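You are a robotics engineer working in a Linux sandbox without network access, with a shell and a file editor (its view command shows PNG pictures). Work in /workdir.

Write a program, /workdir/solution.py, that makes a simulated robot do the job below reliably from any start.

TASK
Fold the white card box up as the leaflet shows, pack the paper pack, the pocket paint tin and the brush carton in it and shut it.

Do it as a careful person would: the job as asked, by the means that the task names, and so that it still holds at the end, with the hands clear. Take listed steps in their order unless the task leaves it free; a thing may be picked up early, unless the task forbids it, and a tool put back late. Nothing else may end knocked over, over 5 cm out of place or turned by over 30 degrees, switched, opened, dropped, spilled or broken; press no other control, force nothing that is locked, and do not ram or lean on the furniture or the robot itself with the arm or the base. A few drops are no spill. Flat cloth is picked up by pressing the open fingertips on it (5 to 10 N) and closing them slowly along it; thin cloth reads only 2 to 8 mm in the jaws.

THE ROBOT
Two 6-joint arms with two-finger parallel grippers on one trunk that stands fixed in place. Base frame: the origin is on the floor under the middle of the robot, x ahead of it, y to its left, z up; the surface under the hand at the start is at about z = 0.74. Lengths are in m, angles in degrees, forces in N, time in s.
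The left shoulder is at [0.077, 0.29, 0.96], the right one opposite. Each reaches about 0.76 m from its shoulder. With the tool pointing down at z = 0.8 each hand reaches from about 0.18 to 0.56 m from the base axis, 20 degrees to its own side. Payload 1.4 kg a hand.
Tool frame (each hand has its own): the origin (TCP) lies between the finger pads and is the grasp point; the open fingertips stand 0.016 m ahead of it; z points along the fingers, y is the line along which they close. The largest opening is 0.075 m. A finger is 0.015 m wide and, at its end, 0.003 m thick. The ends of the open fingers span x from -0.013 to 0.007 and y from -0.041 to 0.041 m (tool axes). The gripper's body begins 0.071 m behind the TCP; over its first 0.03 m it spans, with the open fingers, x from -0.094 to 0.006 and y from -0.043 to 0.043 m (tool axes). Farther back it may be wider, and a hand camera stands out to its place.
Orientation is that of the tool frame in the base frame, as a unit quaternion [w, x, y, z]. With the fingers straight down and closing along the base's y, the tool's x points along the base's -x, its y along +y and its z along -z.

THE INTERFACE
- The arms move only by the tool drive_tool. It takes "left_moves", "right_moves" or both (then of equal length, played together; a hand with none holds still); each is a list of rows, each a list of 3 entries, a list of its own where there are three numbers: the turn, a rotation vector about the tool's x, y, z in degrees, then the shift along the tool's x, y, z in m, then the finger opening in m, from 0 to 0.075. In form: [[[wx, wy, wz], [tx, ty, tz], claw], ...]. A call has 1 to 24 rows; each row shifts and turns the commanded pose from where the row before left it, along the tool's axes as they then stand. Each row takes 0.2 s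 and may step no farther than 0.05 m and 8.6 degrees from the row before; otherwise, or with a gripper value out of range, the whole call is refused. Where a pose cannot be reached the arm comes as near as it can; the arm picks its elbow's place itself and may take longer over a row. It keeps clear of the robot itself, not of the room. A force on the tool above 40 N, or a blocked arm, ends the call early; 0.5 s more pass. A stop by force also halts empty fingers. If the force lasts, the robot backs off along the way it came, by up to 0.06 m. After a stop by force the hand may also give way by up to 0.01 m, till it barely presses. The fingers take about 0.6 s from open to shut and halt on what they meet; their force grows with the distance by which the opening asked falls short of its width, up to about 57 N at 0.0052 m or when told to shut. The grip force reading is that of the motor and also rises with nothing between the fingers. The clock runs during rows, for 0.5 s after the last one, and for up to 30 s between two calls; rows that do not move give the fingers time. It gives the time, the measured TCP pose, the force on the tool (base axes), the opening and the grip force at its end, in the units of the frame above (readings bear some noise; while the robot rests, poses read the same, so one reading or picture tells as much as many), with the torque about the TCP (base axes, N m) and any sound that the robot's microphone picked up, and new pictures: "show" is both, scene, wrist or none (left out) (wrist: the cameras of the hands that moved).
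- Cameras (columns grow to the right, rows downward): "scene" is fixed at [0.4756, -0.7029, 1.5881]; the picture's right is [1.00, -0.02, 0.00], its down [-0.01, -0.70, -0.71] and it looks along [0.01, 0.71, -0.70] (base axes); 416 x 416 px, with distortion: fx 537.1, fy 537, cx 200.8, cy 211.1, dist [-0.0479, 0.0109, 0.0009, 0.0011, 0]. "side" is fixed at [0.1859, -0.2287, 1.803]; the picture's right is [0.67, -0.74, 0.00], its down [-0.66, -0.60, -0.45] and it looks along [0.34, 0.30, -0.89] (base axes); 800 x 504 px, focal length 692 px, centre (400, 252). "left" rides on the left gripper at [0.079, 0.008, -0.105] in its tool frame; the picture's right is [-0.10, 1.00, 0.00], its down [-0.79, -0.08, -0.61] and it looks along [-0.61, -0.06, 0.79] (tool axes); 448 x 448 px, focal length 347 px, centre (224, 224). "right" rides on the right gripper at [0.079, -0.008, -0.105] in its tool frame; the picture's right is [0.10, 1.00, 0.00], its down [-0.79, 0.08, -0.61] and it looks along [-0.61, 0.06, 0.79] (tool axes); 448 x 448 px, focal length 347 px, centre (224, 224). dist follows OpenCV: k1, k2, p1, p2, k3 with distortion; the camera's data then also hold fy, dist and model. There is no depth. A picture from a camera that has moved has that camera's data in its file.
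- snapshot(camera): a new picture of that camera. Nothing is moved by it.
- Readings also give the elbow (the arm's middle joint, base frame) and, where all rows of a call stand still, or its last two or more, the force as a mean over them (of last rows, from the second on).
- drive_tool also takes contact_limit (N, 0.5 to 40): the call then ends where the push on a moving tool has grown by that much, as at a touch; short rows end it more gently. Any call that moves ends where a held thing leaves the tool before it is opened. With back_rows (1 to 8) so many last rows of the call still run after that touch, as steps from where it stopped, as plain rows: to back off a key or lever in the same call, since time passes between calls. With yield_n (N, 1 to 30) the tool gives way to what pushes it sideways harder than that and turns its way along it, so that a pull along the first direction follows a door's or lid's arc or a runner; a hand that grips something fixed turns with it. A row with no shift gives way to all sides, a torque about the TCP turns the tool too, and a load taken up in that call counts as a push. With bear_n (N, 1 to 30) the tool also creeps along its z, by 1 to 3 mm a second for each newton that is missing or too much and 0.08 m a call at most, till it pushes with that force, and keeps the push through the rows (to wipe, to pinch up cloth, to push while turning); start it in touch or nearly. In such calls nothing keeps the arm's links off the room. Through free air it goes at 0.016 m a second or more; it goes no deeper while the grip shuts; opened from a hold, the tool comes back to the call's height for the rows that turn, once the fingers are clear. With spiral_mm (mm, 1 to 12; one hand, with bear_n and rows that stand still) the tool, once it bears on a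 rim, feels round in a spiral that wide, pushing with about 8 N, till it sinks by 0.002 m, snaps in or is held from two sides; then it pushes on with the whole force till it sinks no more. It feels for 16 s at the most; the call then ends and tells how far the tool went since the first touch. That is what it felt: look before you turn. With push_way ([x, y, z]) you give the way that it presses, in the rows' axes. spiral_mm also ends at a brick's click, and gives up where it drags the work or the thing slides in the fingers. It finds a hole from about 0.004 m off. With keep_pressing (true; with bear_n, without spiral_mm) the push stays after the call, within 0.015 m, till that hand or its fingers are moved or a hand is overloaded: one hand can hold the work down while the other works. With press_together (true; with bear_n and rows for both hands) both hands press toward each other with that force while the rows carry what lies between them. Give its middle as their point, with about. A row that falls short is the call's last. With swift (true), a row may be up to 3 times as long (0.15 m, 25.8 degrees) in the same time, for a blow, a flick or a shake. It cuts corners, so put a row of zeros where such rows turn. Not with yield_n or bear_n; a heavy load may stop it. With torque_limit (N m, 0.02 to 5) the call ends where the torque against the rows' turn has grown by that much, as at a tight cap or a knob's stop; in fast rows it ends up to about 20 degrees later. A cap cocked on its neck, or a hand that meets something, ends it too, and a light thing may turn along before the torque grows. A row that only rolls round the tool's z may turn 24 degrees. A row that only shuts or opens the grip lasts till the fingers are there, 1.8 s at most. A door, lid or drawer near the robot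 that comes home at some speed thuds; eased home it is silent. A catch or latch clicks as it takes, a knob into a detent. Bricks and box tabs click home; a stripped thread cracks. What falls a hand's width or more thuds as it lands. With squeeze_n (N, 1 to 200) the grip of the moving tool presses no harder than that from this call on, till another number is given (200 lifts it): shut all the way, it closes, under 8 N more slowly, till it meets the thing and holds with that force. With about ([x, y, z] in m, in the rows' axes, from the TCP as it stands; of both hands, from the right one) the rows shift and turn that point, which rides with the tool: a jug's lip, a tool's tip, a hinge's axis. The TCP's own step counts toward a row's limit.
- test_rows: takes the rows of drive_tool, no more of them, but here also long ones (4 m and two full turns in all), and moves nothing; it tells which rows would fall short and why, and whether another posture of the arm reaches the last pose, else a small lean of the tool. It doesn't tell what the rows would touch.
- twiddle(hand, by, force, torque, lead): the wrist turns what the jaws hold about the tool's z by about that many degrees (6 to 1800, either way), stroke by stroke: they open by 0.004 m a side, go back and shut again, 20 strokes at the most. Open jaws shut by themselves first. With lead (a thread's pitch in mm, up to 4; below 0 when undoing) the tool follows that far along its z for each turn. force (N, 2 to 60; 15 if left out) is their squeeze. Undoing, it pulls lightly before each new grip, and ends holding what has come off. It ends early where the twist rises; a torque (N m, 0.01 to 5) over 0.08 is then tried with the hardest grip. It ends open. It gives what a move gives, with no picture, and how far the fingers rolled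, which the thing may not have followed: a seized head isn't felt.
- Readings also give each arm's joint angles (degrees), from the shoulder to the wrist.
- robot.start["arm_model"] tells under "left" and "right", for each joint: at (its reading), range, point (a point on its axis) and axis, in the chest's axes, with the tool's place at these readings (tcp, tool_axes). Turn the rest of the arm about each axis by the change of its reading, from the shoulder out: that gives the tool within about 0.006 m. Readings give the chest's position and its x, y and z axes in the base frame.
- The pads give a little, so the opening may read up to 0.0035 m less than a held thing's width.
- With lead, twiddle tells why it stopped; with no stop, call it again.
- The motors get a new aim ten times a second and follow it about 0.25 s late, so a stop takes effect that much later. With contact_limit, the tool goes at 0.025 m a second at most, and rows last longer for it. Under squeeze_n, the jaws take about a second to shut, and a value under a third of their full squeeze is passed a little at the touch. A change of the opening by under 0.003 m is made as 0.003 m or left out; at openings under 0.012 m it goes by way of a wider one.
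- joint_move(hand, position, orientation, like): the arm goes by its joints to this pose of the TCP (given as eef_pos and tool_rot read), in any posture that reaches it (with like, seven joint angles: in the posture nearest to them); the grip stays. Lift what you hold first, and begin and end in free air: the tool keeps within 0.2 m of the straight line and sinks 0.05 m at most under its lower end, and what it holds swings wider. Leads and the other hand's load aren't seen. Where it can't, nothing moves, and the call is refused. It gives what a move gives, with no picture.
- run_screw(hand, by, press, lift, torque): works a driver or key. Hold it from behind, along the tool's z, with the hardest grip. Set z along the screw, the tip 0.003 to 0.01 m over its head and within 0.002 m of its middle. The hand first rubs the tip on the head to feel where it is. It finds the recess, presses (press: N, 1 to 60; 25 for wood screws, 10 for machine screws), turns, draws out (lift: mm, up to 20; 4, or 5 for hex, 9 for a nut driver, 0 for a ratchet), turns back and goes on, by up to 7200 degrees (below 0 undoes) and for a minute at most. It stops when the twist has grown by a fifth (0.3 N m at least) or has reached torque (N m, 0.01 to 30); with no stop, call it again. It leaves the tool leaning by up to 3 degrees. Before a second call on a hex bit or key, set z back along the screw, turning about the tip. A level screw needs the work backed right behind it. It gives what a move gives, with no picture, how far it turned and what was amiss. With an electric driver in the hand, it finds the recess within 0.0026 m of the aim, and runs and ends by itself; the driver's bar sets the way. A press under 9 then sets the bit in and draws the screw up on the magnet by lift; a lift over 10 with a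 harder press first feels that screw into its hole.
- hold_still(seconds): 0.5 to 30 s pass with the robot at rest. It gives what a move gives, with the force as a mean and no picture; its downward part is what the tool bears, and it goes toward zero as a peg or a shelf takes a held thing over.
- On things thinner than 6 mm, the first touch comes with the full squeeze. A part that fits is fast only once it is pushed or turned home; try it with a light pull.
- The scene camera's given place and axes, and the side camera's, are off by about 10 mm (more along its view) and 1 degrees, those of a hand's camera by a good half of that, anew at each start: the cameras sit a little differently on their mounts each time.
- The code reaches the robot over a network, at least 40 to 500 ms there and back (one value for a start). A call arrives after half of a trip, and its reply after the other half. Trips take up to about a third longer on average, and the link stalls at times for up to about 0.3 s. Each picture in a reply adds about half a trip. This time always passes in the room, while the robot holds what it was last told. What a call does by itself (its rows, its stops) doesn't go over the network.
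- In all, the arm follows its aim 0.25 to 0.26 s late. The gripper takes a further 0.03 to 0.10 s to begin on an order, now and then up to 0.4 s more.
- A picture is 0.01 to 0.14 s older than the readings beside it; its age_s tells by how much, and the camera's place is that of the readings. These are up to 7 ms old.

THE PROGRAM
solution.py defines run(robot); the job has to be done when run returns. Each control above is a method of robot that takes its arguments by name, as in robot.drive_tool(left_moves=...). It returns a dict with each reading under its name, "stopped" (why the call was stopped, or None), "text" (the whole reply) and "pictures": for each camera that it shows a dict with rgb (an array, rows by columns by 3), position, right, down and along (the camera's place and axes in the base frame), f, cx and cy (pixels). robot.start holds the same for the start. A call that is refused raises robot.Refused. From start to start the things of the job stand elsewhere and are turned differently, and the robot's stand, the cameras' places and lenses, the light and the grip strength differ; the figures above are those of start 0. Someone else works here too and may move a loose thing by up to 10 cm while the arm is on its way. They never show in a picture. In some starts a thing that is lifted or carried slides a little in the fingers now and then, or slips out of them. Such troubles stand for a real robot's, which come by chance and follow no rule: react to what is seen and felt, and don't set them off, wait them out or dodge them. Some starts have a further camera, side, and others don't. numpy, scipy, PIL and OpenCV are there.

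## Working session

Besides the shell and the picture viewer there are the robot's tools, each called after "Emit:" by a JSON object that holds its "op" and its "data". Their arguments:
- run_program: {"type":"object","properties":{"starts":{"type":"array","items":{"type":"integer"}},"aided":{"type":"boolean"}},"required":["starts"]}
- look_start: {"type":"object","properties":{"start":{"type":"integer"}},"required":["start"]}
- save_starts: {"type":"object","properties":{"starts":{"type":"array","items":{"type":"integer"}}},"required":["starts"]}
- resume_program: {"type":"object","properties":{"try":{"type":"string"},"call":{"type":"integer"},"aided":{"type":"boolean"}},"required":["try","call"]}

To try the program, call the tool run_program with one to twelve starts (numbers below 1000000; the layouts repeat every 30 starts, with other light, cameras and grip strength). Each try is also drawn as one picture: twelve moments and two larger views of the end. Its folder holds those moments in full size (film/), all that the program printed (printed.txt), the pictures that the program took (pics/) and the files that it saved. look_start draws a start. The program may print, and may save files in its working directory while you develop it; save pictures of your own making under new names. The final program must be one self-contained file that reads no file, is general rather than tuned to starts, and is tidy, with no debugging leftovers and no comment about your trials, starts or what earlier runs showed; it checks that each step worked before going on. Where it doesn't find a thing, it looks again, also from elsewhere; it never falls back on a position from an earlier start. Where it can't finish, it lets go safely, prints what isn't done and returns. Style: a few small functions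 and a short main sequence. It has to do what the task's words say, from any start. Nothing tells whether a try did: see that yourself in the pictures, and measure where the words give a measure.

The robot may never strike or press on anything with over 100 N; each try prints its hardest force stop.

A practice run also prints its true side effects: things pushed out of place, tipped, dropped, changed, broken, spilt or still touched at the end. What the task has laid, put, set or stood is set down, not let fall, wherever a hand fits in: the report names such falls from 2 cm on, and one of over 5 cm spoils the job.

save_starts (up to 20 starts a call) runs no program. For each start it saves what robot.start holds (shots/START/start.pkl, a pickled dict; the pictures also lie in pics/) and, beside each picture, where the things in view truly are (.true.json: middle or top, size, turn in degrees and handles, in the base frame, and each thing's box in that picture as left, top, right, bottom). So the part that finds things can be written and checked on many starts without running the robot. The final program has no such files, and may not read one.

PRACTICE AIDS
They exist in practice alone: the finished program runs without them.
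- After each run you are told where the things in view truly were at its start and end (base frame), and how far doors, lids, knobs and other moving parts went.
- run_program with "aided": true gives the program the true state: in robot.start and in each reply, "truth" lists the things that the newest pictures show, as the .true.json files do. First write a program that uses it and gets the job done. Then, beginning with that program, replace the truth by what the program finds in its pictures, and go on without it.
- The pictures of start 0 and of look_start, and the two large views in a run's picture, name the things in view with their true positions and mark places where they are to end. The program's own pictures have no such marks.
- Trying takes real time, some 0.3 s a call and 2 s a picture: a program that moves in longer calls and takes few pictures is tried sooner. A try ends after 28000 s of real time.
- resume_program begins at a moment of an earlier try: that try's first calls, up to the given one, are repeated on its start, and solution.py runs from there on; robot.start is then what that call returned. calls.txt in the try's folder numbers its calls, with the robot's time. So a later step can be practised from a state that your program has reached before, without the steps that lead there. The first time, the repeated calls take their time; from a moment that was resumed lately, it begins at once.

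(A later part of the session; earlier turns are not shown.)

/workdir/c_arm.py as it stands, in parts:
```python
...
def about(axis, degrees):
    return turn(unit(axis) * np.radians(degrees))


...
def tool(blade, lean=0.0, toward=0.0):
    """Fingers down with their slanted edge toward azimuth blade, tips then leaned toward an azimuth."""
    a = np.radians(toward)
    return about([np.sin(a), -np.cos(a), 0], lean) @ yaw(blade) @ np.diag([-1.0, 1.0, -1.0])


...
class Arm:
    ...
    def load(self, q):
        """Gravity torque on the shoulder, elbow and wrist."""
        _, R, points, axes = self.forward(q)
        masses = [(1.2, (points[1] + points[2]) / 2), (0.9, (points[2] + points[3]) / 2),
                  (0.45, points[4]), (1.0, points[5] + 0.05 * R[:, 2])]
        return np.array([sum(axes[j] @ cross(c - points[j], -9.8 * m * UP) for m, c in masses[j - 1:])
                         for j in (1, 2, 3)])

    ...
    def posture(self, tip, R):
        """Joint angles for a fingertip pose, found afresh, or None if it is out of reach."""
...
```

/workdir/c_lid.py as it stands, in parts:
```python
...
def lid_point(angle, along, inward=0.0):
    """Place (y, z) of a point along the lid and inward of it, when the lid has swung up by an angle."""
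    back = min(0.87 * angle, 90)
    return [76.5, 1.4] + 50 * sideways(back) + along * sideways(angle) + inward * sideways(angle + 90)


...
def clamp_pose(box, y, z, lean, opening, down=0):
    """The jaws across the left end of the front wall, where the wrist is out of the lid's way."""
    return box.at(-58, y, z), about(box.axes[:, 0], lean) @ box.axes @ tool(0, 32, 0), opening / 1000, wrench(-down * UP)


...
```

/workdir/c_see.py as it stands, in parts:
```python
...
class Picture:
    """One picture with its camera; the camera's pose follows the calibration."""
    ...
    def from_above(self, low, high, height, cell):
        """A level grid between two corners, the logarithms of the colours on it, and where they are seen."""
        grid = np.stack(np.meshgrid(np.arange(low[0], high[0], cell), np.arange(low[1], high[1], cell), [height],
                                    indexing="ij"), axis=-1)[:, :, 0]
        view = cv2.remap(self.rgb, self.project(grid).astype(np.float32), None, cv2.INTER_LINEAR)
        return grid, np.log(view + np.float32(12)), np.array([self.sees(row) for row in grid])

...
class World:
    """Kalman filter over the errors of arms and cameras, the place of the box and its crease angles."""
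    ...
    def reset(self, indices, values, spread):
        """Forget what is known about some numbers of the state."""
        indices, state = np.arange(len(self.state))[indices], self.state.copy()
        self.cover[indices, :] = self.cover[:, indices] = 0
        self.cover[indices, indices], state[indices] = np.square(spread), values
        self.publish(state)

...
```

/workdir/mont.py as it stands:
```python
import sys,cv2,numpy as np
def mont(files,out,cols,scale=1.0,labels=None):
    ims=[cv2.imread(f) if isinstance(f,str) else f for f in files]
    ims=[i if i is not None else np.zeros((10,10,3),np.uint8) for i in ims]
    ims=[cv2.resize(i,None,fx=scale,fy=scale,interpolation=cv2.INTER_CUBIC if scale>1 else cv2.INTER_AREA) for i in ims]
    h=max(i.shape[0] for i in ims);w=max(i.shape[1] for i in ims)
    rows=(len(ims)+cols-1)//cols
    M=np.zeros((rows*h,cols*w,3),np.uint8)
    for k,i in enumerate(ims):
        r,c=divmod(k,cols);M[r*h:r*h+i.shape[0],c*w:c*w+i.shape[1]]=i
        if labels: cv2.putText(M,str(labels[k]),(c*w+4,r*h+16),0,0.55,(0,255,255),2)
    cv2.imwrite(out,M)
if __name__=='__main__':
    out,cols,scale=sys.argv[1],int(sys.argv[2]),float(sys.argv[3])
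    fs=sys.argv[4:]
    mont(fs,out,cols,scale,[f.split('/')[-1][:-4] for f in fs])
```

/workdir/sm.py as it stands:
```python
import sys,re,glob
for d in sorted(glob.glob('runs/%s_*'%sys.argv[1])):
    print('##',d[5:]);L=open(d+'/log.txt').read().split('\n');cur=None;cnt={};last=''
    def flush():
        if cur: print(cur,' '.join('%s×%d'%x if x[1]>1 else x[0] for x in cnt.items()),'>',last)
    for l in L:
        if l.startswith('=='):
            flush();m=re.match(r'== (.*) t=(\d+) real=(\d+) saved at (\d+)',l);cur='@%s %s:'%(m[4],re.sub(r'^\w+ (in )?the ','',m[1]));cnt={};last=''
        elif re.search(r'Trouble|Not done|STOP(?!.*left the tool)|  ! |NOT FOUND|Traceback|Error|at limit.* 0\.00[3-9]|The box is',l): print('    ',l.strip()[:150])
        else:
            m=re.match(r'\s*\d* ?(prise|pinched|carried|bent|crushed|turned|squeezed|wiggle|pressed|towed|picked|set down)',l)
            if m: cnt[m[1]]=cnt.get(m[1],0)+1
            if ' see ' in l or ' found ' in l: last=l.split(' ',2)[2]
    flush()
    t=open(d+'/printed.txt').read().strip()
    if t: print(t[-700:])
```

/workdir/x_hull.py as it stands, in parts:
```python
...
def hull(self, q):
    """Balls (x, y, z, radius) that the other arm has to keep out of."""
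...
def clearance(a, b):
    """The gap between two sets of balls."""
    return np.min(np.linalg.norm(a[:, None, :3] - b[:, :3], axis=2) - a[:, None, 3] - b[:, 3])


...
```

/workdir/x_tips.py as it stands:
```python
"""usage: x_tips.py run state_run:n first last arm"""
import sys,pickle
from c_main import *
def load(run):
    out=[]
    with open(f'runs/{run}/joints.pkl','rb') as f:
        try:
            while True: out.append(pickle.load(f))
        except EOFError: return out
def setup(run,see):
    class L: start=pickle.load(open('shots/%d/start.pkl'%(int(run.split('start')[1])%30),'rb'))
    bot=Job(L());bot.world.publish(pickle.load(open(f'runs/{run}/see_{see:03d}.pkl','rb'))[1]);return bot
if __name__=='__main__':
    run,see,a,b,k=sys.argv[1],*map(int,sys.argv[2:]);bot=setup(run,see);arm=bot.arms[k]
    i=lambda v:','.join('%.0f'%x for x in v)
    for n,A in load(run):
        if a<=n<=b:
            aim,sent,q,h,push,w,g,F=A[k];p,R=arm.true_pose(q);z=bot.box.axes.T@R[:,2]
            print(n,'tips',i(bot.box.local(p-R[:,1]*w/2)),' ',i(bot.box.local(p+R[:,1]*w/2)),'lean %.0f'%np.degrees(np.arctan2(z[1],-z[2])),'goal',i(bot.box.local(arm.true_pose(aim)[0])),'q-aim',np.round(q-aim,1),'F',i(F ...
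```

Emit:
{"op": "run_program", "data": {"starts": [102,104], "aided": true}}

```text
start 102: the program ran to its end; ended at 140 s after 90 calls; force stops 0; side effects: none; picture: runs/105_start102/film.png
truly, at the start (base frame, m): white card box middle [0.342, 0.115, 0.741], turned -3.0 degrees; paper pack middle [0.318, -0.156, 0.748], turned 8.0 degrees; white card box inside top [0.342, 0.117, 0.743], turned -3.0 degrees; pocket paint tin middle [0.545, -0.07, 0.749], turned -37.0 degrees; brush carton middle [0.427, -0.21, 0.748], turned 120.0 degrees; white card box left side middle [0.231, 0.121, 0.741], turned to 0.0 degrees (shut 90.0, open 0.0); white card box back wall middle [0.347, 0.217, 0.741], turned to -0.0 degrees (shut 90.0, open 0.0); white card box left back ear middle [0.236, 0.222, 0.741], turned to 0.0 degrees (shut 90.0, open 0.0); white card box front wall middle [0.337, 0.013, 0.741], turned to -0.0 degrees (shut 90.0, open 0.0); white card box left front ear middle [0.226, 0.018, 0.741], turned to -0.0 degrees (shut 90.0, open 0.0); white card box right side middle [0.454, 0.109, 0.741], turned to 0.0 degrees (shut 90.0, open 0.0); white card box wall top middle [0.336, -0.015, 0.741], turned to -0.0 degrees (shut 90.0, open 0.0); white card box inner wall middle [0.334, -0.043, 0.741], turned to -0.0 degrees (shut 90.0, open 0.0); white card box right back ear middle [0.458, 0.211, 0.741], turned to 0.0 degrees (shut 90.0, open 0.0); white card box lid middle [0.352, 0.313, 0.741], turned to 0.0 degrees (shut 90.0, open 0.0); white card box right front ear middle [0.448, 0.007, 0.741], turned to -0.0 degrees (shut 90.0, open 0.0)
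truly, at the end (base frame, m): white card box middle [0.342, 0.115, 0.741], turned -3.0 degrees; paper pack middle [0.318, -0.156, 0.748], turned 8.0 degrees; white card box inside top [0.342, 0.117, 0.743], turned -3.0 degrees; pocket paint tin middle [0.545, -0.07, 0.749], turned -37.0 degrees; brush carton middle [0.427, -0.21, 0.748], turned 120.0 degrees; white card box left lid wing middle [0.251, 0.321, 0.741], turned to 0.0 degrees (shut 90.0, open 0.0); white card box lid flap middle [0.357, 0.405, 0.741], turned to 0.0 degrees (shut 90.0, open 0.0); brass thumb nut middle [0.269, 0.65, 0.746], turned -90.0 degrees; white card box lid middle [0.352, 0.313, 0.741], turned to 0.0 degrees (shut 90.0, open 0.0); white page block middle [0.434, 0.616, 0.801], turned 0.0 degrees; brass thumb nut middle [0.269, 0.71, 0.746], turned -90.0 degrees; white card box left back ear middle [0.236, 0.222, 0.741], turned to 0.0 degrees (shut 90.0, open 0.0); blue divider middle [0.44, 0.661, 0.801], turned 0.0 degrees; brown page block middle [0.434, 0.704, 0.801], turned 0.0 degrees; white card box back wall middle [0.347, 0.217, 0.741], turned to -0.0 degrees (shut 90.0, open 0.0); slotted block middle [0.434, 0.66, 0.753], turned -90.0 degrees
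truly, parts that move: white card box left side turns from 90 (shut) to 0 (open) degrees: 0 at the start, 0 to 0 on the way, 0 at the end; white card box back wall turns from 90 (shut) to 0 (open) degrees: -0 at the start, -0 to -0 on the way, -0 at the end; white card box left back ear turns from 90 (shut) to 0 (open) degrees: 0 at the start, 0 to 0 on the way, 0 at the end; white card box front wall turns from 90 (shut) to 0 (open) degrees: -0 at the start, -0 to -0 on the way, -0 at the end; white card box left front ear turns from 90 (shut) to 0 (open) degrees: -0 at the start, -0 to -0 on the way, -0 at the end; white card box right side turns from 90 (shut) to 0 (open) degrees: 0 at the start, 0 to 0 on the way, 0 at the end; white card box wall top turns from 90 (shut) to 0 (open) degrees: -0 at the start, -0 to -0 on the way, -0 at the end; white card box inner wall turns from 90 (shut) to 0 (open) degrees: -0 at the start, -0 to -0 on the way, -0 at the end

start 104: the program ran to its end; ended at 448 s after 223 calls; force stops 0; side effects: none; picture: runs/105_start104/film.png
truly, at the start (base frame, m): white card box middle [0.503, 0.073, 0.741], turned 23.0 degrees; paper pack middle [0.725, -0.118, 0.748], turned -118.0 degrees; white card box inside top [0.503, 0.074, 0.743], turned 23.0 degrees; pocket paint tin middle [0.46, -0.169, 0.749], turned 161.0 degrees; brush carton middle [0.605, -0.226, 0.748], turned 26.0 degrees; white card box left back ear middle [0.361, 0.123, 0.741], turned to 0.0 degrees (shut 90.0, open 0.0); white card box left side middle [0.4, 0.029, 0.741], turned to 0.0 degrees (shut 90.0, open 0.0); white card box left lid wing middle [0.332, 0.219, 0.741], turned to 0.0 degrees (shut 90.0, open 0.0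); white card box back wall middle [0.464, 0.166, 0.741], turned to -0.0 degrees (shut 90.0, open 0.0); white card box left front ear middle [0.44, -0.065, 0.741], turned to -0.0 degrees (shut 90.0, open 0.0); white card box lid middle [0.427, 0.256, 0.741], turned to -0.0 degrees (shut 90.0, open 0.0); white card box front wall middle [0.543, -0.021, 0.741], turned to -0.0 degrees (shut 90.0, open 0.0); white card box lid flap middle [0.391, 0.34, 0.741], turned to 0.0 degrees (shut 90.0, open 0.0); white card box wall top middle [0.554, -0.047, 0.741], turned to -0.0 degrees (shut 90.0, open 0.0); white card box inner wall middle [0.564, -0.073, 0.741], turned to -0.0 degrees (shut 90.0, open 0.0); white card box right back ear middle [0.567, 0.209, 0.741], turned to 0.0 degrees (shut 90.0, open 0.0)
truly, at the end (base frame, m): white card box middle [0.417, 0.197, 0.742], turned -1.0 degrees; paper pack middle [0.725, -0.118, 0.748], turned -118.0 degrees; white card box inside top [0.418, 0.199, 0.743], turned -1.0 degrees; pocket paint tin middle [0.46, -0.169, 0.749], turned 161.0 degrees; brush carton middle [0.605, -0.226, 0.748], turned 26.0 degrees; white card box left lid wing middle [0.319, 0.4, 0.742], turned to 0.0 degrees (shut 90.0, open 0.0); white card box lid flap middle [0.421, 0.487, 0.742], turned to 0.1 degrees (shut 90.0, open 0.0); white card box left back ear middle [0.354, 0.271, 0.772], turned to 89.9 degrees (shut 90.0, open 0.0); white card box lid middle [0.42, 0.395, 0.741], turned to 0.0 degrees (shut 90.0, open 0.0); brass thumb nut middle [0.419, 0.6, 0.746], turned -90.0 degrees; white card box back wall middle [0.419, 0.299, 0.742], turned to -0.0 degrees (shut 90.0, open 0.0); brass thumb nut middle [0.419, 0.66, 0.746], turned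 -90.0 degrees; white card box left side middle [0.326, 0.198, 0.766], turned to 78.3 degrees (shut 90.0, open 0.0); white card box right lid wing middle [0.521, 0.397, 0.742], turned to 0.6 degrees (shut 90.0, open 0.0); white card box right back ear middle [0.484, 0.267, 0.773], turned to 94.8 degrees (shut 90.0, open 0.0); white page block middle [0.584, 0.566, 0.801], turned 0.0 degrees
truly, parts that move: white card box left back ear turns from 90 (shut) to 0 (open) degrees: 0 at the start, -3.8 to 159.9 on the way, 89.9 at the end; white card box left side turns from 90 (shut) to 0 (open) degrees: 0 at the start, 0 to 136.4 on the way, 78.3 at the end; white card box left lid wing turns from 90 (shut) to 0 (open) degrees: 0 at the start, 0 to 0 on the way, 0 at the end; white card box back wall turns from 90 (shut) to 0 (open) degrees: -0 at the start, -0.2 to 0.6 on the way, -0 at the end; white card box left front ear turns from 90 (shut) to 0 (open) degrees: -0 at the start, -3.8 to -0 on the way, -0.9 at the end; white card box lid turns from 90 (shut) to 0 (open) degrees: -0 at the start, -0.1 to 0.1 on the way, 0 at the end; white card box front wall turns from 90 (shut) to 0 (open) degrees: -0 at the start, -0.7 to 0.2 on the way, -0 at the end; white card box lid flap turns from 90 (shut) to 0 (open) degrees: 0 at the start, 0 to 0.1 on the way, 0.1 at the end
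```

```bash
cd /workdir; python3 sm.py 105 | awk '!s[substr($0,12,60)]++'; sed -n '/== shut/,$p' runs/105_start104/log.txt | cut -c1-150;  sed -n '/== make/,$p' runs/105_start102/log.txt | head -9 | cut -c1-180
```

```text
## 105_start102
@0 blank:  > at 331 111 -3  | 11 4 0 t0
     ! 18 left hand out of reach, approached as far as the arm can: row 3 (row 3: the arm would meet the robot's body; short by 0.014 m and 0.0 degrees)
     Trouble: the left side does not come up
     Not done: make room for folding, fold the right side, fold the left side, fold the left back ear, fold the right back ear, fold the right front ear, f
@14 make room for folding: prise×8 > L -0/0 at 332 112 -3  | 10 3 0 t0
## 105_start104
@0 blank:  > at 497 70 23  | 6 3 0 t0
@14 make room for folding: prise×2 pinched carried > at 417 197 1  | 9 1 0 t0
@61 right side: prise×2 pinched bent crushed > R 80/80 at 400 193 0  | 10 2 -0 t0
@102 left side: pinched bent crushed > L 78/78 at 398 196 1  | 10 2 -0 t0
@126 left back ear: pinched carried turned > LB 89/91 at 408 196 -0  | 11 2 -1 t0
@155 right back ear: turned squeezed > RB 94/95 at 403 200 2  | 11 2 -0 t0
@177 right front ear: turned squeezed > RF 91/89 at 400 203 4  | 10 2 -0 t0
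     ! 215 right hand out of reach, approached as far as the arm can: row 5 (row 5: the arm would meet the other arm; short by 0.004 m and 0.0 degrees)
     Trouble: the right hand cannot hold the box down
     Not done: fold the left front ear, crease the inner wall, roll in the front wall, fold the wings and flap, pack the paper pack, pack the paint tin, pa
@199 left front ear: pinched carried > L 78/78 at 407 195 -0  | 10 2 -1 t0
== make room for folding t=28 real=22 saved at 14
17 see L -0/0 at 330 112 -3  | 12 3 0 t0
  ! 18 left hand out of reach, approached as far as the arm can: row 3 (row 3: the arm would meet the robot's body; short by 0.014 m and 0.0 degrees)
  ! 19 left hand out of reach, approached as far as the arm can: row 9 (row 9: the arm would meet the robot's body; short by 0.006 m and 0.0 degrees)
  prise 54/68 gf0 z76 lean -7 g54/53 gf0 [0.0] guess 3
26 see L 0/0 at 331 112 -3  | 11 3 0 t0
  ! 27 left hand out of reach, approached as far as the arm can: row 3 (row 3: the arm would meet the robot's body; short by 0.015 m and 0.0 degrees)
  ! 28 left hand out of reach, approached as far as the arm can: row 10 (row 10: the arm would meet the robot's body; short by 0.004 m and 0.0 degrees)
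  prise 57/68 gf0 z70 lean 9 g40/40 gf0 [0.0] guess 3
```

```bash
cd /workdir; P=runs/104_start104/pics; ls $P/*.png | tail -22 | xargs -n1 basename | tr '\n' ' '; tail -130 runs/104_start104/calls.txt | head -75 | awk '{printf "%s:%s%s ",$1,$2,substr($4,1,1)}'; python3 - <<'E'
import json,glob
S={}
for k in range(30):
    T={}
    for f in glob.glob(f'/workdir/shots/{k}/pics/*.true.json'):
        for t in json.load(open(f))['things']:
            c=t.get('centre') or t.get('top')
            if 'card box' not in t['name']: T[t['name']]=c
    S[k]=set(T)
print(set.union(*S.values()))
E
```

```text
633_side.png 634_left.png 640_left.png 644_right.png 645_side.png 650_left.png 651_side.png 666_right.png 673_side.png 674_scene.png 676_left.png 677_side.png 683_left.png 684_side.png 688_right.png 689_side.png 703_right.png 709_side.png 710_scene.png 713_right.png 714_side.png 727_right.png 544:985.6s 545:989.6d 546:989.7s 547:989.8s 548:996.4d 549:999.0d 550:1000.4d 551:1001.7d 552:1004.3d 553:1004.4s 554:1004.5s 555:1008.4d 556:1012.6d 557:1012.6s 558:1014.6d 559:1014.7s 560:1017.7d 561:1018.7d 562:1022.3d 563:1026.9d 564:1028.5d 565:1030.2d 566:1031.8d 567:1037.0d 568:1041.9d 569:1042.0s 570:1043.8d 571:1043.8s 572:1046.6d 573:1047.6d 574:1051.0d 575:1056.0d 576:1056.0s 577:1056.2s 578:1060.4s 579:1061.8d 580:1064.2d 581:1066.0d 582:1067.5d 583:1068.8d 584:1068.9s 585:1074.6d 586:1080.0d 587:1081.4d 588:1081.4s 589:1081.5s 590:1088.8d 591:1090.2d 592:1095.2d 593:1095.2s 594:1095.3s 595:1098.8d 596:1102.8d 597:1107.0d 598:1108.2d 599:1112.0d 600:1113.5d 601:1119.0d 602:1122.0d 603:1124.0d 604:1129.2d 605:1134.7d 606:1137.1d 607:1138.8d 608:1141.6d 609:1141.7s 610:1143.1d 611:1144.5d 612:1147.5d 613:1149.0d 614:1154.4d 615:1154.5s 616:1154.6s 617:1162.4d 618:1162.5s {'pocket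 paint tin', 'brush carton', 'paper pack'}
```

```bash
cd /workdir; P=runs/104_start104/pics; python3 - <<'E'
import cv2
from mont import mont
P='/workdir/runs/104_start104/pics/'
r=lambda n:cv2.imread(P+n+'.png')
mont([r('666_right'),r('703_right'),cv2.resize(r('673_side')[100:380,230:510],(448,448)),cv2.resize(r('674_scene'),(448,448))],'v/a.png',4,0.7)
E
```

```text
(no output)
```

View /workdir/v/a.png

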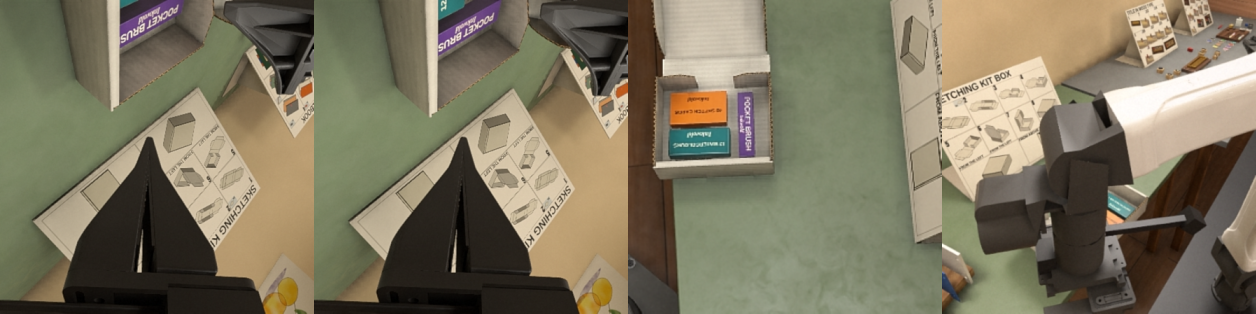

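```bash
cd /workdir; cat > t_h.py <<'E'
from x_tips import *
from mont import mont
L=pickle.load(open('lay.pkl','rb'));ims=[]
for k in range(30):
    class K: start=pickle.load(open(f'shots/{k}/start.pkl','rb'))
    bot=Job(K());ys=[]
    for n in('side','scene'):
        P=Picture(n,K.start['pictures'][n],bot)
        g,v,seen=P.from_above((L[k]['xe']+0.05,-0.5),(L[k]['xe']+0.35,0),TABLE,0.004)
        green=np.array([np.median((v@[-1.5,2,-.5])[seen[:,j],j]) if seen[:,j].sum()>5 else np.nan for j in range(g.shape[1])])
        ys.append(round(g[0,np.argmax(green>0.5*np.nanpercentile(green,90)),1],2))
    b=L[k]['box'];print(k,round(L[k]['xe'],2),*ys,'box',b['centre'][:2],b['yaw'],end=' | ' if k%2==0 else '\n')
    if k in(14,4,10):
        P=Picture('side',K.start['pictures']['side'],bot);g,v,seen=P.from_above((0.1,0.3),(0.9,0.9),TABLE,0.002)
        ims.append((np.exp(v)-12).clip(0,255).astype(np.uint8)[::-1,::-1,::-1].copy())
E
python3 t_h.py 2>/dev/null; grep -ho '"name": "\(white page block\|slotted block\|brass thumb nut\|blue divider\)"[^}]*' -r runs/105_start104/pics/*.json runs/099*/pics/*.json | sort -u -k2,4 | head -5
```

```text
0 0.33 -0.22 -0.26 box [0.475, 0.132] 18.0 | 1 0.23 -0.22 -0.08 box [0.436, 0.172] 2.0
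2 0.32 -0.13 -0.13 box [0.55, 0.294] 35.0 | 3 0.23 -0.18 -0.19 box [0.448, 0.217] 25.0
4 0.19 -0.27 -0.28 box [0.435, 0.203] 10.0 | 5 0.24 -0.2 -0.19 box [0.391, 0.192] 7.0
6 0.18 -0.22 -0.32 box [0.404, 0.084] 2.0 | 7 0.24 -0.23 -0.25 box [0.442, 0.291] 141.0
8 0.23 -0.18 -0.19 box [0.443, 0.182] 10.0 | 9 0.24 -0.18 -0.05 box [0.425, 0.239] 24.0
10 0.24 -0.25 -0.22 box [0.391, 0.192] -25.0 | 11 0.24 -0.29 -0.18 box [0.421, 0.153] -10.0
12 0.19 -0.29 -0.11 box [0.342, 0.115] -3.0 | 13 0.29 -0.17 -0.12 box [0.427, 0.237] -1.0
14 0.33 -0.34 -0.33 box [0.503, 0.072] 23.0 | 15 0.29 -0.17 -0.11 box [0.421, 0.216] 12.0
16 0.24 -0.18 -0.2 box [0.461, 0.295] -6.0 | 17 0.28 -0.22 -0.28 box [0.52, 0.152] 15.0
18 0.23 -0.22 -0.2 box [0.425, 0.082] 0.0 | 19 0.18 -0.22 -0.24 box [0.344, 0.161] 6.0
20 0.34 -0.26 -0.31 box [0.508, 0.093] 24.0 | 21 0.29 -0.26 -0.32 box [0.487, 0.139] -24.0
22 0.34 -0.34 -0.31 box [0.505, 0.028] 20.0 | 23 0.23 -0.28 -0.16 box [0.468, 0.126] -13.0
24 0.34 -0.27 -0.28 box [0.546, 0.135] 18.0 | 25 0.34 -0.31 -0.32 box [0.542, 0.153] 38.0
26 0.24 -0.17 -0.21 box [0.495, 0.257] 9.0 | 27 0.34 -0.28 -0.32 box [0.498, 0.18] -33.0
28 0.24 -0.19 -0.03 box [0.457, 0.154] 5.0 | 29 0.24 -0.19 -0.2 box [0.401, 0.173] 13.0
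```

```bash
cd /workdir; cat x_hull.py; cat > t_i.py <<'E'
from x_tips import *
from x_hull import *
class K: start=pickle.load(open('shots/18/start.pkl','rb'))
bot=Job(K());L,Rt=bot.arms
for place in((408,197,-1),(395,183,2.5),(435,211,-4.5),(435,183,2.5)):
    bot.world.reset(World.PLACE,place,1);box=bot.box
    H=hull(Rt,Rt.posture(*clamp_pose(box,-73,26,0,0)[:2]))
    for blade in(-90,90):
      out=[]
      for angle,lean in((55,45),(75,45),(75,35),(75,25),(85,35),(85,25)):
        q=L.posture(box.at(82.1,*lid_point(angle,105,20)),about(box.axes[:,0],lean)@box.axes@tool(blade))
        out.append(None if q is None else (angle,lean,round(1000*clearance(hull(L,q),H))))
      print(place,blade,out)
E
python3 t_i.py
```

```text
from c_arm import *
def hull(self, q):
    """Balls (x, y, z, radius) that the other arm has to keep out of."""
    tip, R, points, axes = self.forward(q)
    body, wrist = tip + R @ [-0.046, 0, -0.12], tip + R @ [-0.046, 0, -0.182]
    shoulder, elbow, cuff = (points[j] + axes[j] * ((wrist - points[j]) @ axes[j]) for j in (1, 2, 3))
    rods = [(tip, tip + R @ [-0.03, 0, -0.08], 0.02), (body, wrist, 0.047), (wrist, cuff, 0.045),
            (wrist - 0.04 * axes[4], wrist + 0.04 * axes[4], 0.045), (cuff, elbow, 0.047), (elbow, shoulder, 0.045),
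            (body, tip + R @ [0.095, 0, -0.115], 0.02)]
    return np.array([[*p, radius] for a, b, radius in rods for p in np.linspace(a, b, 7)])


def clearance(a, b):
    """The gap between two sets of balls."""
    return np.min(np.linalg.norm(a[:, None, :3] - b[:, :3], axis=2) - a[:, None, 3] - b[:, 3])


def hand_points(tip, R, opening):
    """Points on the outside of a hand, leaving out the last 15 mm of its fingers."""
    points = []
    for depth in (15, 22, 29, 36, 43, 50, 55, 59, 75, 90, 120):
        blade = np.interp(depth, [0, 28, 50, 55, 59], [10, 30, 52, 66, 98])
        half = 500 * opening + 3 + 0.2 * depth if depth < 80 else 45
        points += [(-b, y, -depth) for b in np.linspace(-7, blade, 2 + int(blade / 9)) for y in (-half, half)]
    points += [(x, y, z) for x in (40, 65, 95) for y in (-18, 18) for z in (-105, -135)]
    return tip + np.array(points) @ R.T / 1000


(408, 197, -1) -90 [(55, 45, 60), (75, 45, 41), (75, 35, 62), (75, 25, 80), (85, 35, 48), (85, 25, 69)]
(408, 197, -1) 90 [(55, 45, 102), (75, 45, 96), (75, 35, 106), (75, 25, 115), (85, 35, 104), (85, 25, 112)]
(395, 183, 2.5) -90 [(55, 45, 61), None, (75, 35, 69), (75, 25, 81), (85, 35, 61), (85, 25, 79)]
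(395, 183, 2.5) 90 [(55, 45, 105), (75, 45, 98), (75, 35, 106), (75, 25, 113), (85, 35, 104), (85, 25, 112)]
(435, 211, -4.5) -90 [(55, 45, 46), (75, 45, 18), (75, 35, 41), (75, 25, 61), (85, 35, 24), (85, 25, 46)]
(435, 211, -4.5) 90 [(55, 45, 97), (75, 45, 72), (75, 35, 91), (75, 25, 106), (85, 35, 78), (85, 25, 96)]
(435, 183, 2.5) -90 [(55, 45, 55), None, None, (75, 25, 78), None, None]
(435, 183, 2.5) 90 [(55, 45, 103), None, None, (75, 25, 111), None, (85, 25, 111)]
```

```bash
cd /workdir && wc -l c_*.py && cat c_arm.py
```

```text
  335 c_arm.py
  145 c_box.py
  324 c_fold.py
  214 c_item.py
  102 c_job.py
  184 c_lid.py
   63 c_main.py
  101 c_roll.py
  380 c_see.py
 1848 total
import contextlib
import itertools
import re

import cv2
import numpy as np
from scipy.ndimage import map_coordinates
from scipy.spatial.transform import Rotation

import dev
TABLE = 0.74
OPEN = 0.075
TIP = np.array([0.002, 0.0, 0.016])      # middle of the fingertips in the tool frame
UP = np.array([0.0, 0.0, 1.0])
FREE = np.zeros(6)                       # force and torque of a hand that pushes on nothing


class Failed(Exception):
    """A step could not be completed."""


# ---------------------------------------------------------------- geometry

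def unit(v):
    v = np.asarray(v, float)
    return v / np.linalg.norm(v)


def turn(rotvec):
    return cv2.Rodrigues(np.asarray(rotvec, float))[0]


def rotvec(R):
    return Rotation.from_matrix(R).as_rotvec()


def about(axis, degrees):
    return turn(unit(axis) * np.radians(degrees))


def yaw(degrees):
    return about(UP, degrees)


def sideways(degrees):
    return np.array([np.cos(np.radians(degrees)), np.sin(np.radians(degrees))])


def squared(R):
    u, _, vt = np.linalg.svd(np.asarray(R, float))
    return u @ vt


def wrap(degrees):
    return (degrees + 180.0) % 360.0 - 180.0


def cross(a, b):
    return a[..., [1, 2, 0]] * b[..., [2, 0, 1]] - a[..., [2, 0, 1]] * b[..., [1, 2, 0]]


def wrench(force, lever=(0, 0, 0)):
    return np.r_[force, np.cross(lever, force)]


def tool(blade, lean=0.0, toward=0.0):
    """Fingers down with their slanted edge toward azimuth blade, tips then leaned toward an azimuth."""
    a = np.radians(toward)
    return about([np.sin(a), -np.cos(a), 0], lean) @ yaw(blade) @ np.diag([-1.0, 1.0, -1.0])


# ---------------------------------------------------------------- arms

class Arm:
    """Kinematics of one arm, with the errors of its joint readings and its friction."""

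    JOINTS = [0, 1, 3, 4, 5, 6]
    LAG = np.array([0.33, 0.45, 0.8, 0.55, 0.65, 0.58])       # deg by which a moving joint trails
    DRAG = 0.085                                              # more of that at the shoulder, per N m
    STIFFNESS = np.array([80, 80, 80, 10, 10, 10.0])          # N m per rad
    # joint zeros and their drift with posture (deg), sag (deg per N m), camera turn (deg) and shift (mm)
    SPREAD = np.array([1.2, 1.5, 1.5, 2.0, 2.0, 1.5, 0.12, 0.12, 0.15, 0.25, 0.25, 0.25,
                       0.12, 0.2, 0.5, 0.6, 0.6, 0.6, 4.5, 4.5, 4.5])

    def __init__(self, start, name):
        model, chest = start["arm_model"][name], np.array(start["chest position"])
        self.name = name
        self.zero = np.array(model["at"])[self.JOINTS]
        self.low, self.high = np.array(model["range"])[self.JOINTS].T
        self.low[2] = 22.0                   # a stretched elbow moves in jerks
        self.points = np.array(model["point"])[self.JOINTS] + chest
        self.axes = np.array([unit(model["axis"][j]) for j in self.JOINTS])
        self.home = squared(np.array(model["tool_axes"]).T)
        self.home_tip = np.array(model["tcp"]) + chest + self.home @ TIP
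        self.error = np.zeros(len(self.SPREAD))
        self.q = self.zero.copy()
        self.read(start)
        self.command, self.adrift = self.forward(self.q)[:2], False
        self.aim = self.q.copy()
        self.heading = np.zeros(6)
        self.opening = min(self.width, OPEN)
        self.push = FREE

    def forward(self, q):
        R, t, points, axes = np.eye(3), np.zeros(3), [], []
        for point, axis, angle in zip(self.points, self.axes, np.radians(q - self.zero)):
            points.append(R @ point + t)
            axes.append(R @ axis)
            step = turn(axis * angle)
            t, R = R @ (point - step @ point) + t, R @ step
        return R @ self.home_tip + t, R @ self.home, np.array(points), np.array(axes)

    def inverse(self, tip, R, q, lever=0.2):
        """Joint angles for a fingertip pose, and by how much they miss it; a turn counts as at this lever."""
        for _ in range(50):
            p, S, points, axes = self.forward(q)
            miss = np.r_[tip - p, lever * rotvec(R @ S.T)]
            if np.abs(miss).max() < 2e-5:
                break
            J = np.r_[cross(axes, p - points).T, lever * axes.T]
            for _ in range(3):
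                step = np.degrees(np.linalg.solve(J.T @ J + 2e-5 * np.eye(6), J.T @ miss))
                stuck = ((q <= self.low) & (step < 0)) | ((q >= self.high) & (step > 0))
                if not stuck.any():
                    break
                J = J * ~stuck
            moved = np.clip(q + step * min(1.0, 25 / (np.abs(step).max() + 1e-9)), self.low, self.high)
            if np.abs(moved - q).max() < 1e-3:
                break
            q = moved
        return q, np.linalg.norm(miss)

    def load(self, q):
        """Gravity torque on the shoulder, elbow and wrist."""
        _, R, points, axes = self.forward(q)
        masses = [(1.2, (points[1] + points[2]) / 2), (0.9, (points[2] + points[3]) / 2),
                  (0.45, points[4]), (1.0, points[5] + 0.05 * R[:, 2])]
        return np.array([sum(axes[j] @ cross(c - points[j], -9.8 * m * UP) for m, c in masses[j - 1:])
                         for j in (1, 2, 3)])

    def bend(self, load, error=None):
        """True minus read joint angles."""
        error = self.error if error is None else error
        return error[:6] + error[6:12] + np.r_[0, error[12:15] * load, 0, 0]

    def true_pose(self, q):
        return self.forward(q + self.bend(self.load(q)))[:2]

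    def limbs(self):
        """Balls (x, y, z, radius) that cover the arm."""
        tip, R, points, _ = self.forward(self.q + self.bend(self.load(self.q)))
        hand = [tip + R @ p for p in ([0, 0, -0.13], [0.08, 0, -0.12], [-0.065, 0, -0.1], [0, 0, -0.015])]
        rods = [(points[1], points[2], 0.05), (points[2], points[3], 0.05), (points[3], points[4], 0.055),
                (points[4], hand[0], 0.05), (hand[0], hand[1], 0.035), (hand[0], hand[2], 0.05),
                (hand[2], hand[3], 0.012 + self.width / 2)]
        return np.array([[*p, radius] for a, b, radius in rods for p in np.linspace(a, b, 6)])

    def solve(self, tip, R, near, lever=0.2):
        q, miss = self.inverse(tip, R, near + self.error[:6], lever)
        return q - self.bend(self.load(q)), miss

    def posture(self, tip, R):
        """Joint angles for a fingertip pose, found afresh, or None if it is out of reach."""
        out = tip - 0.2 * R[:, 2] - self.points[0]
        seed = np.array([np.degrees(np.arctan2(out[1], out[0])) * self.axes[0, 2], 45, 90, 45, 90, 0.0])
        S = self.forward(seed)[1]
        seed[5] = np.clip(np.degrees(rotvec(S.T @ R) @ S.T @ self.forward(seed)[3][5]), -110, 110)
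        q, miss = self.solve(tip, R, seed)
        return q if miss < 0.0005 and np.all((q > self.low + 2) & (q < self.high - 2)) else None

    def read(self, reply):
        angles = np.array(reply[self.name + "_joint angles"])[self.JOINTS]
        R = self.forward(angles)[1]
        self.q = self.inverse(np.array(reply[self.name + "_eef_pos"]) + R @ TIP, R, angles)[0]
        self.width = reply[self.name + "_grip_width"]
        self.grip = reply[self.name + "_grip_force"]

    @property
    def pose(self):
        return self.true_pose(self.q)

    @property
    def goal(self):
        return self.true_pose(self.aim)

    def track(self, waypoints, step, swing):
        """Joint angles, openings and pushes along straight lines through (tip, orientation, opening, push)."""
        (p, R), opening, push, q, out = self.goal, self.opening, self.push, self.aim, []
        for waypoint in waypoints:
            p1, R1, opening, push1 = (old if new is None else new for old, new in
                                      zip((p, R, opening, push), (*waypoint, None, None, None, None)))
            twist = rotvec(R.T @ R1)
            degrees = np.degrees(np.linalg.norm(twist)) + np.linalg.norm(self.give(q) @ (push1 - push))
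            count = max(1, int(np.ceil(max(np.linalg.norm(p1 - p) / step, degrees / swing) - 1e-3)))
            for share in np.arange(1, count + 1) / count:
                pose = p + (p1 - p) * share, R @ turn(twist * share)
                q, miss = self.solve(*pose, q)
                if miss > 0.001:
                    q, miss = self.solve(*pose, q, 0.02)
                    dev.say('at limit', self.name, np.round(q), round(miss, 4))
                    if miss > 0.008:
                        raise Failed(f"the {self.name} hand does not reach there")
                out.append((q, opening, push + (push1 - push) * share))
            p, R, push = p1, R1, np.array(push1, float)
        return out

    def give(self, q):
        """Degrees that each joint gives per unit of force and torque that the fingertips exert."""
        tip, _, points, axes = self.forward(q)
        return np.degrees(np.c_[cross(axes, tip - points), axes] / self.STIFFNESS[:, None])

    def compliance(self):
        """Metres that the fingertips give per newton."""
        tip, _, points, axes = self.forward(self.q)
        levers = cross(axes, tip - points)
        return levers.T @ (levers / self.STIFFNESS[:, None])

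    def row(self, q, opening, push):
        """The next row toward joint angles q; each joint is led by its friction lag and by what it gives."""
        self.heading = np.where(np.abs(q - self.aim) > 0.04, np.sign(q - self.aim), self.heading)
        lag = self.LAG + [0, self.DRAG * abs(self.load(q)[0]), 0, 0, 0, 0]
        self.sent = np.clip(q + lag * self.heading + self.give(q) @ push, self.low + 0.3, self.high - 0.3)
        p1, R1 = self.forward(self.sent)[:2]
        p, R = self.command
        twist, shift = np.degrees(rotvec(R.T @ R1)), R.T @ (p1 - R1 @ TIP - p + R @ TIP)
        twist *= min(1.0, 8.5 / (np.linalg.norm(twist) + 1e-9))
        shift *= min(1.0, 0.049 / (np.linalg.norm(shift) + 1e-9))
        R1 = R @ turn(np.radians(twist))
        self.command = (p - R @ TIP + R @ shift + R1 @ TIP, R1)
        self.aim, self.opening, self.push = q, float(np.clip(opening, 0.0, OPEN)), push
        return [twist.tolist(), shift.tolist(), self.opening]


def eased(q0, track):
    """The track with its last rows slowed down, so that the arm does not overshoot."""
    q1 = track[-1][0]
    q0 = track[-2][0] if len(track) > 1 else q0
    size = np.abs(q1 - q0).max()
    shares = [0.6, 0.9] if size > 2.0 else [0.75] if size > 0.8 else []
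    return track[:-1] + [(q0 + share * (q1 - q0), *track[-1][1:]) for share in shares] + track[-1:]


class Robot:
    """Both arms, moved by the true poses of their fingertips."""

    def __init__(self, link):
        self.link = link
        self.left, self.right = Arm(link.start, "left"), Arm(link.start, "right")
        self.arms = (self.left, self.right)
        self.reply, self.clicks = link.start, 0

    def take(self, reply):
        self.reply = reply
        self.clicks += "".join(re.findall(r"heard:.*", reply["text"])).count("click")
        for arm in self.arms:
            arm.read(reply)
        dev.joints(self)

    def play(self, tracks, holding=False, **options):
        """Send the tracks; False if the robot stopped or held an arm back. Card may slip out unless holding."""
        first, count = 0, max(map(len, tracks.values()))
        while first < count:
            last = min(first + 24, count)
            rows = {arm.name + "_moves": [arm.row(*track[min(k, len(track) - 1)]) for k in range(first, last)]
                    for arm, track in tracks.items()}
            self.take(self.link.drive_tool(**rows, **options))
            stop, first = self.reply["stopped"] or "", last
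            if not stop and "out of reach" not in self.reply["text"]:
                continue
            for arm in self.arms if stop else tracks:
                arm.adrift = True
                if stop:
                    arm.command, arm.heading = arm.forward(arm.q)[:2], np.zeros(6)
            pressing = {arm: [(arm.aim, arm.opening, arm.push)] * 3 for arm in self.arms
                        if arm not in tracks and arm.push.any()}
            if "left the tool" in stop and not holding:
                done = last - len(next(iter(rows.values()))) + int(re.search(r"row (\d+)", stop)[1])
                rest = {arm: [track[min(done, len(track)) - 1]] * 2 + track[done:] for arm, track in tracks.items()}
                return self.play({**rest, **pressing}, **options)
            for arm in tracks:
                arm.aim, arm.push = arm.q, FREE
            if stop and pressing:
                self.play(pressing)
            return False
        return True

    def follow(self, paths, step=0.03, swing=6.0, **options):
        return self.play({arm: eased(arm.aim, arm.track(path, step, swing)) for arm, path in paths.items()}, **options)

    def move(self, arm, tip=None, R=None, opening=None, push=None, **options):
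        return self.follow({arm: [(tip, R, opening, push)]}, **options)

    def guide(self, arm, path, spare=(3, 8), near=0.003, tries=3):
        """Follow a path pose by pose, adding some force (across, upright) while the fingertips lag behind."""
        extra, limit = np.zeros(3), np.array(spare)[[0, 0, 1]]
        for tip, R, opening, push in path:
            for _ in range(tries):
                if not self.move(arm, tip, R, opening, push + wrench(extra), step=0.008, swing=4):
                    return False
                miss = tip - arm.pose[0]
                extra = np.clip(extra + 0.6 * np.linalg.solve(arm.compliance(), miss), -limit, limit)
                if np.linalg.norm(miss) < near:
                    break
            dev.status(self, 'miss %.0f %.0f' % (1000 * miss[1], 1000 * miss[2]), [arm])
        return np.linalg.norm(miss) < 2 * near

    def retreat(self, arm, path):
        """Follow a path out of contact, going on with its last pose if the robot stops."""
        for _ in range(4):
            if self.follow({arm: path}, squeeze_n=200):
                return
            path = [(arm.goal[0] + 0.015 * UP, None, path[0][2]), path[-1]]
        raise Failed(f"the {arm.name} hand does not come free")

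    def anchor(self, arm):
        """In free air, give the arm an absolute aim again if a stop has left its command uncertain."""
        if not arm.adrift:
            return
        tip, R = arm.forward(arm.aim)[:2]
        with contextlib.suppress(self.link.Refused):
            self.take(self.link.joint_move(hand=arm.name, position=(tip - R @ TIP).tolist(),
                                           orientation=np.roll(Rotation.from_matrix(R).as_quat(), 1).tolist(),
                                           like=np.insert(arm.aim, 2, 0).tolist()))
            arm.command, arm.adrift = (tip, R), bool(self.reply["stopped"])

    def swing(self, arm, q, opening=None):
        """Go straight through the joint angles, in free air."""
        self.anchor(arm)
        path = np.linspace(arm.aim, q, 12)
        poses = [arm.forward(step)[:2] for step in path]
        count = 1 + int(11 * max(max(np.linalg.norm(b[0] - a[0]) / 0.04, np.linalg.norm(rotvec(a[1].T @ b[1])) / 0.125)
                                 for a, b in zip(poses, poses[1:])))
        opening = arm.opening if opening is None else opening
        steps = np.linspace(arm.aim, q, count + 1)[1:]
        return self.play({arm: eased(arm.aim, [(step, opening, FREE) for step in steps])})
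```

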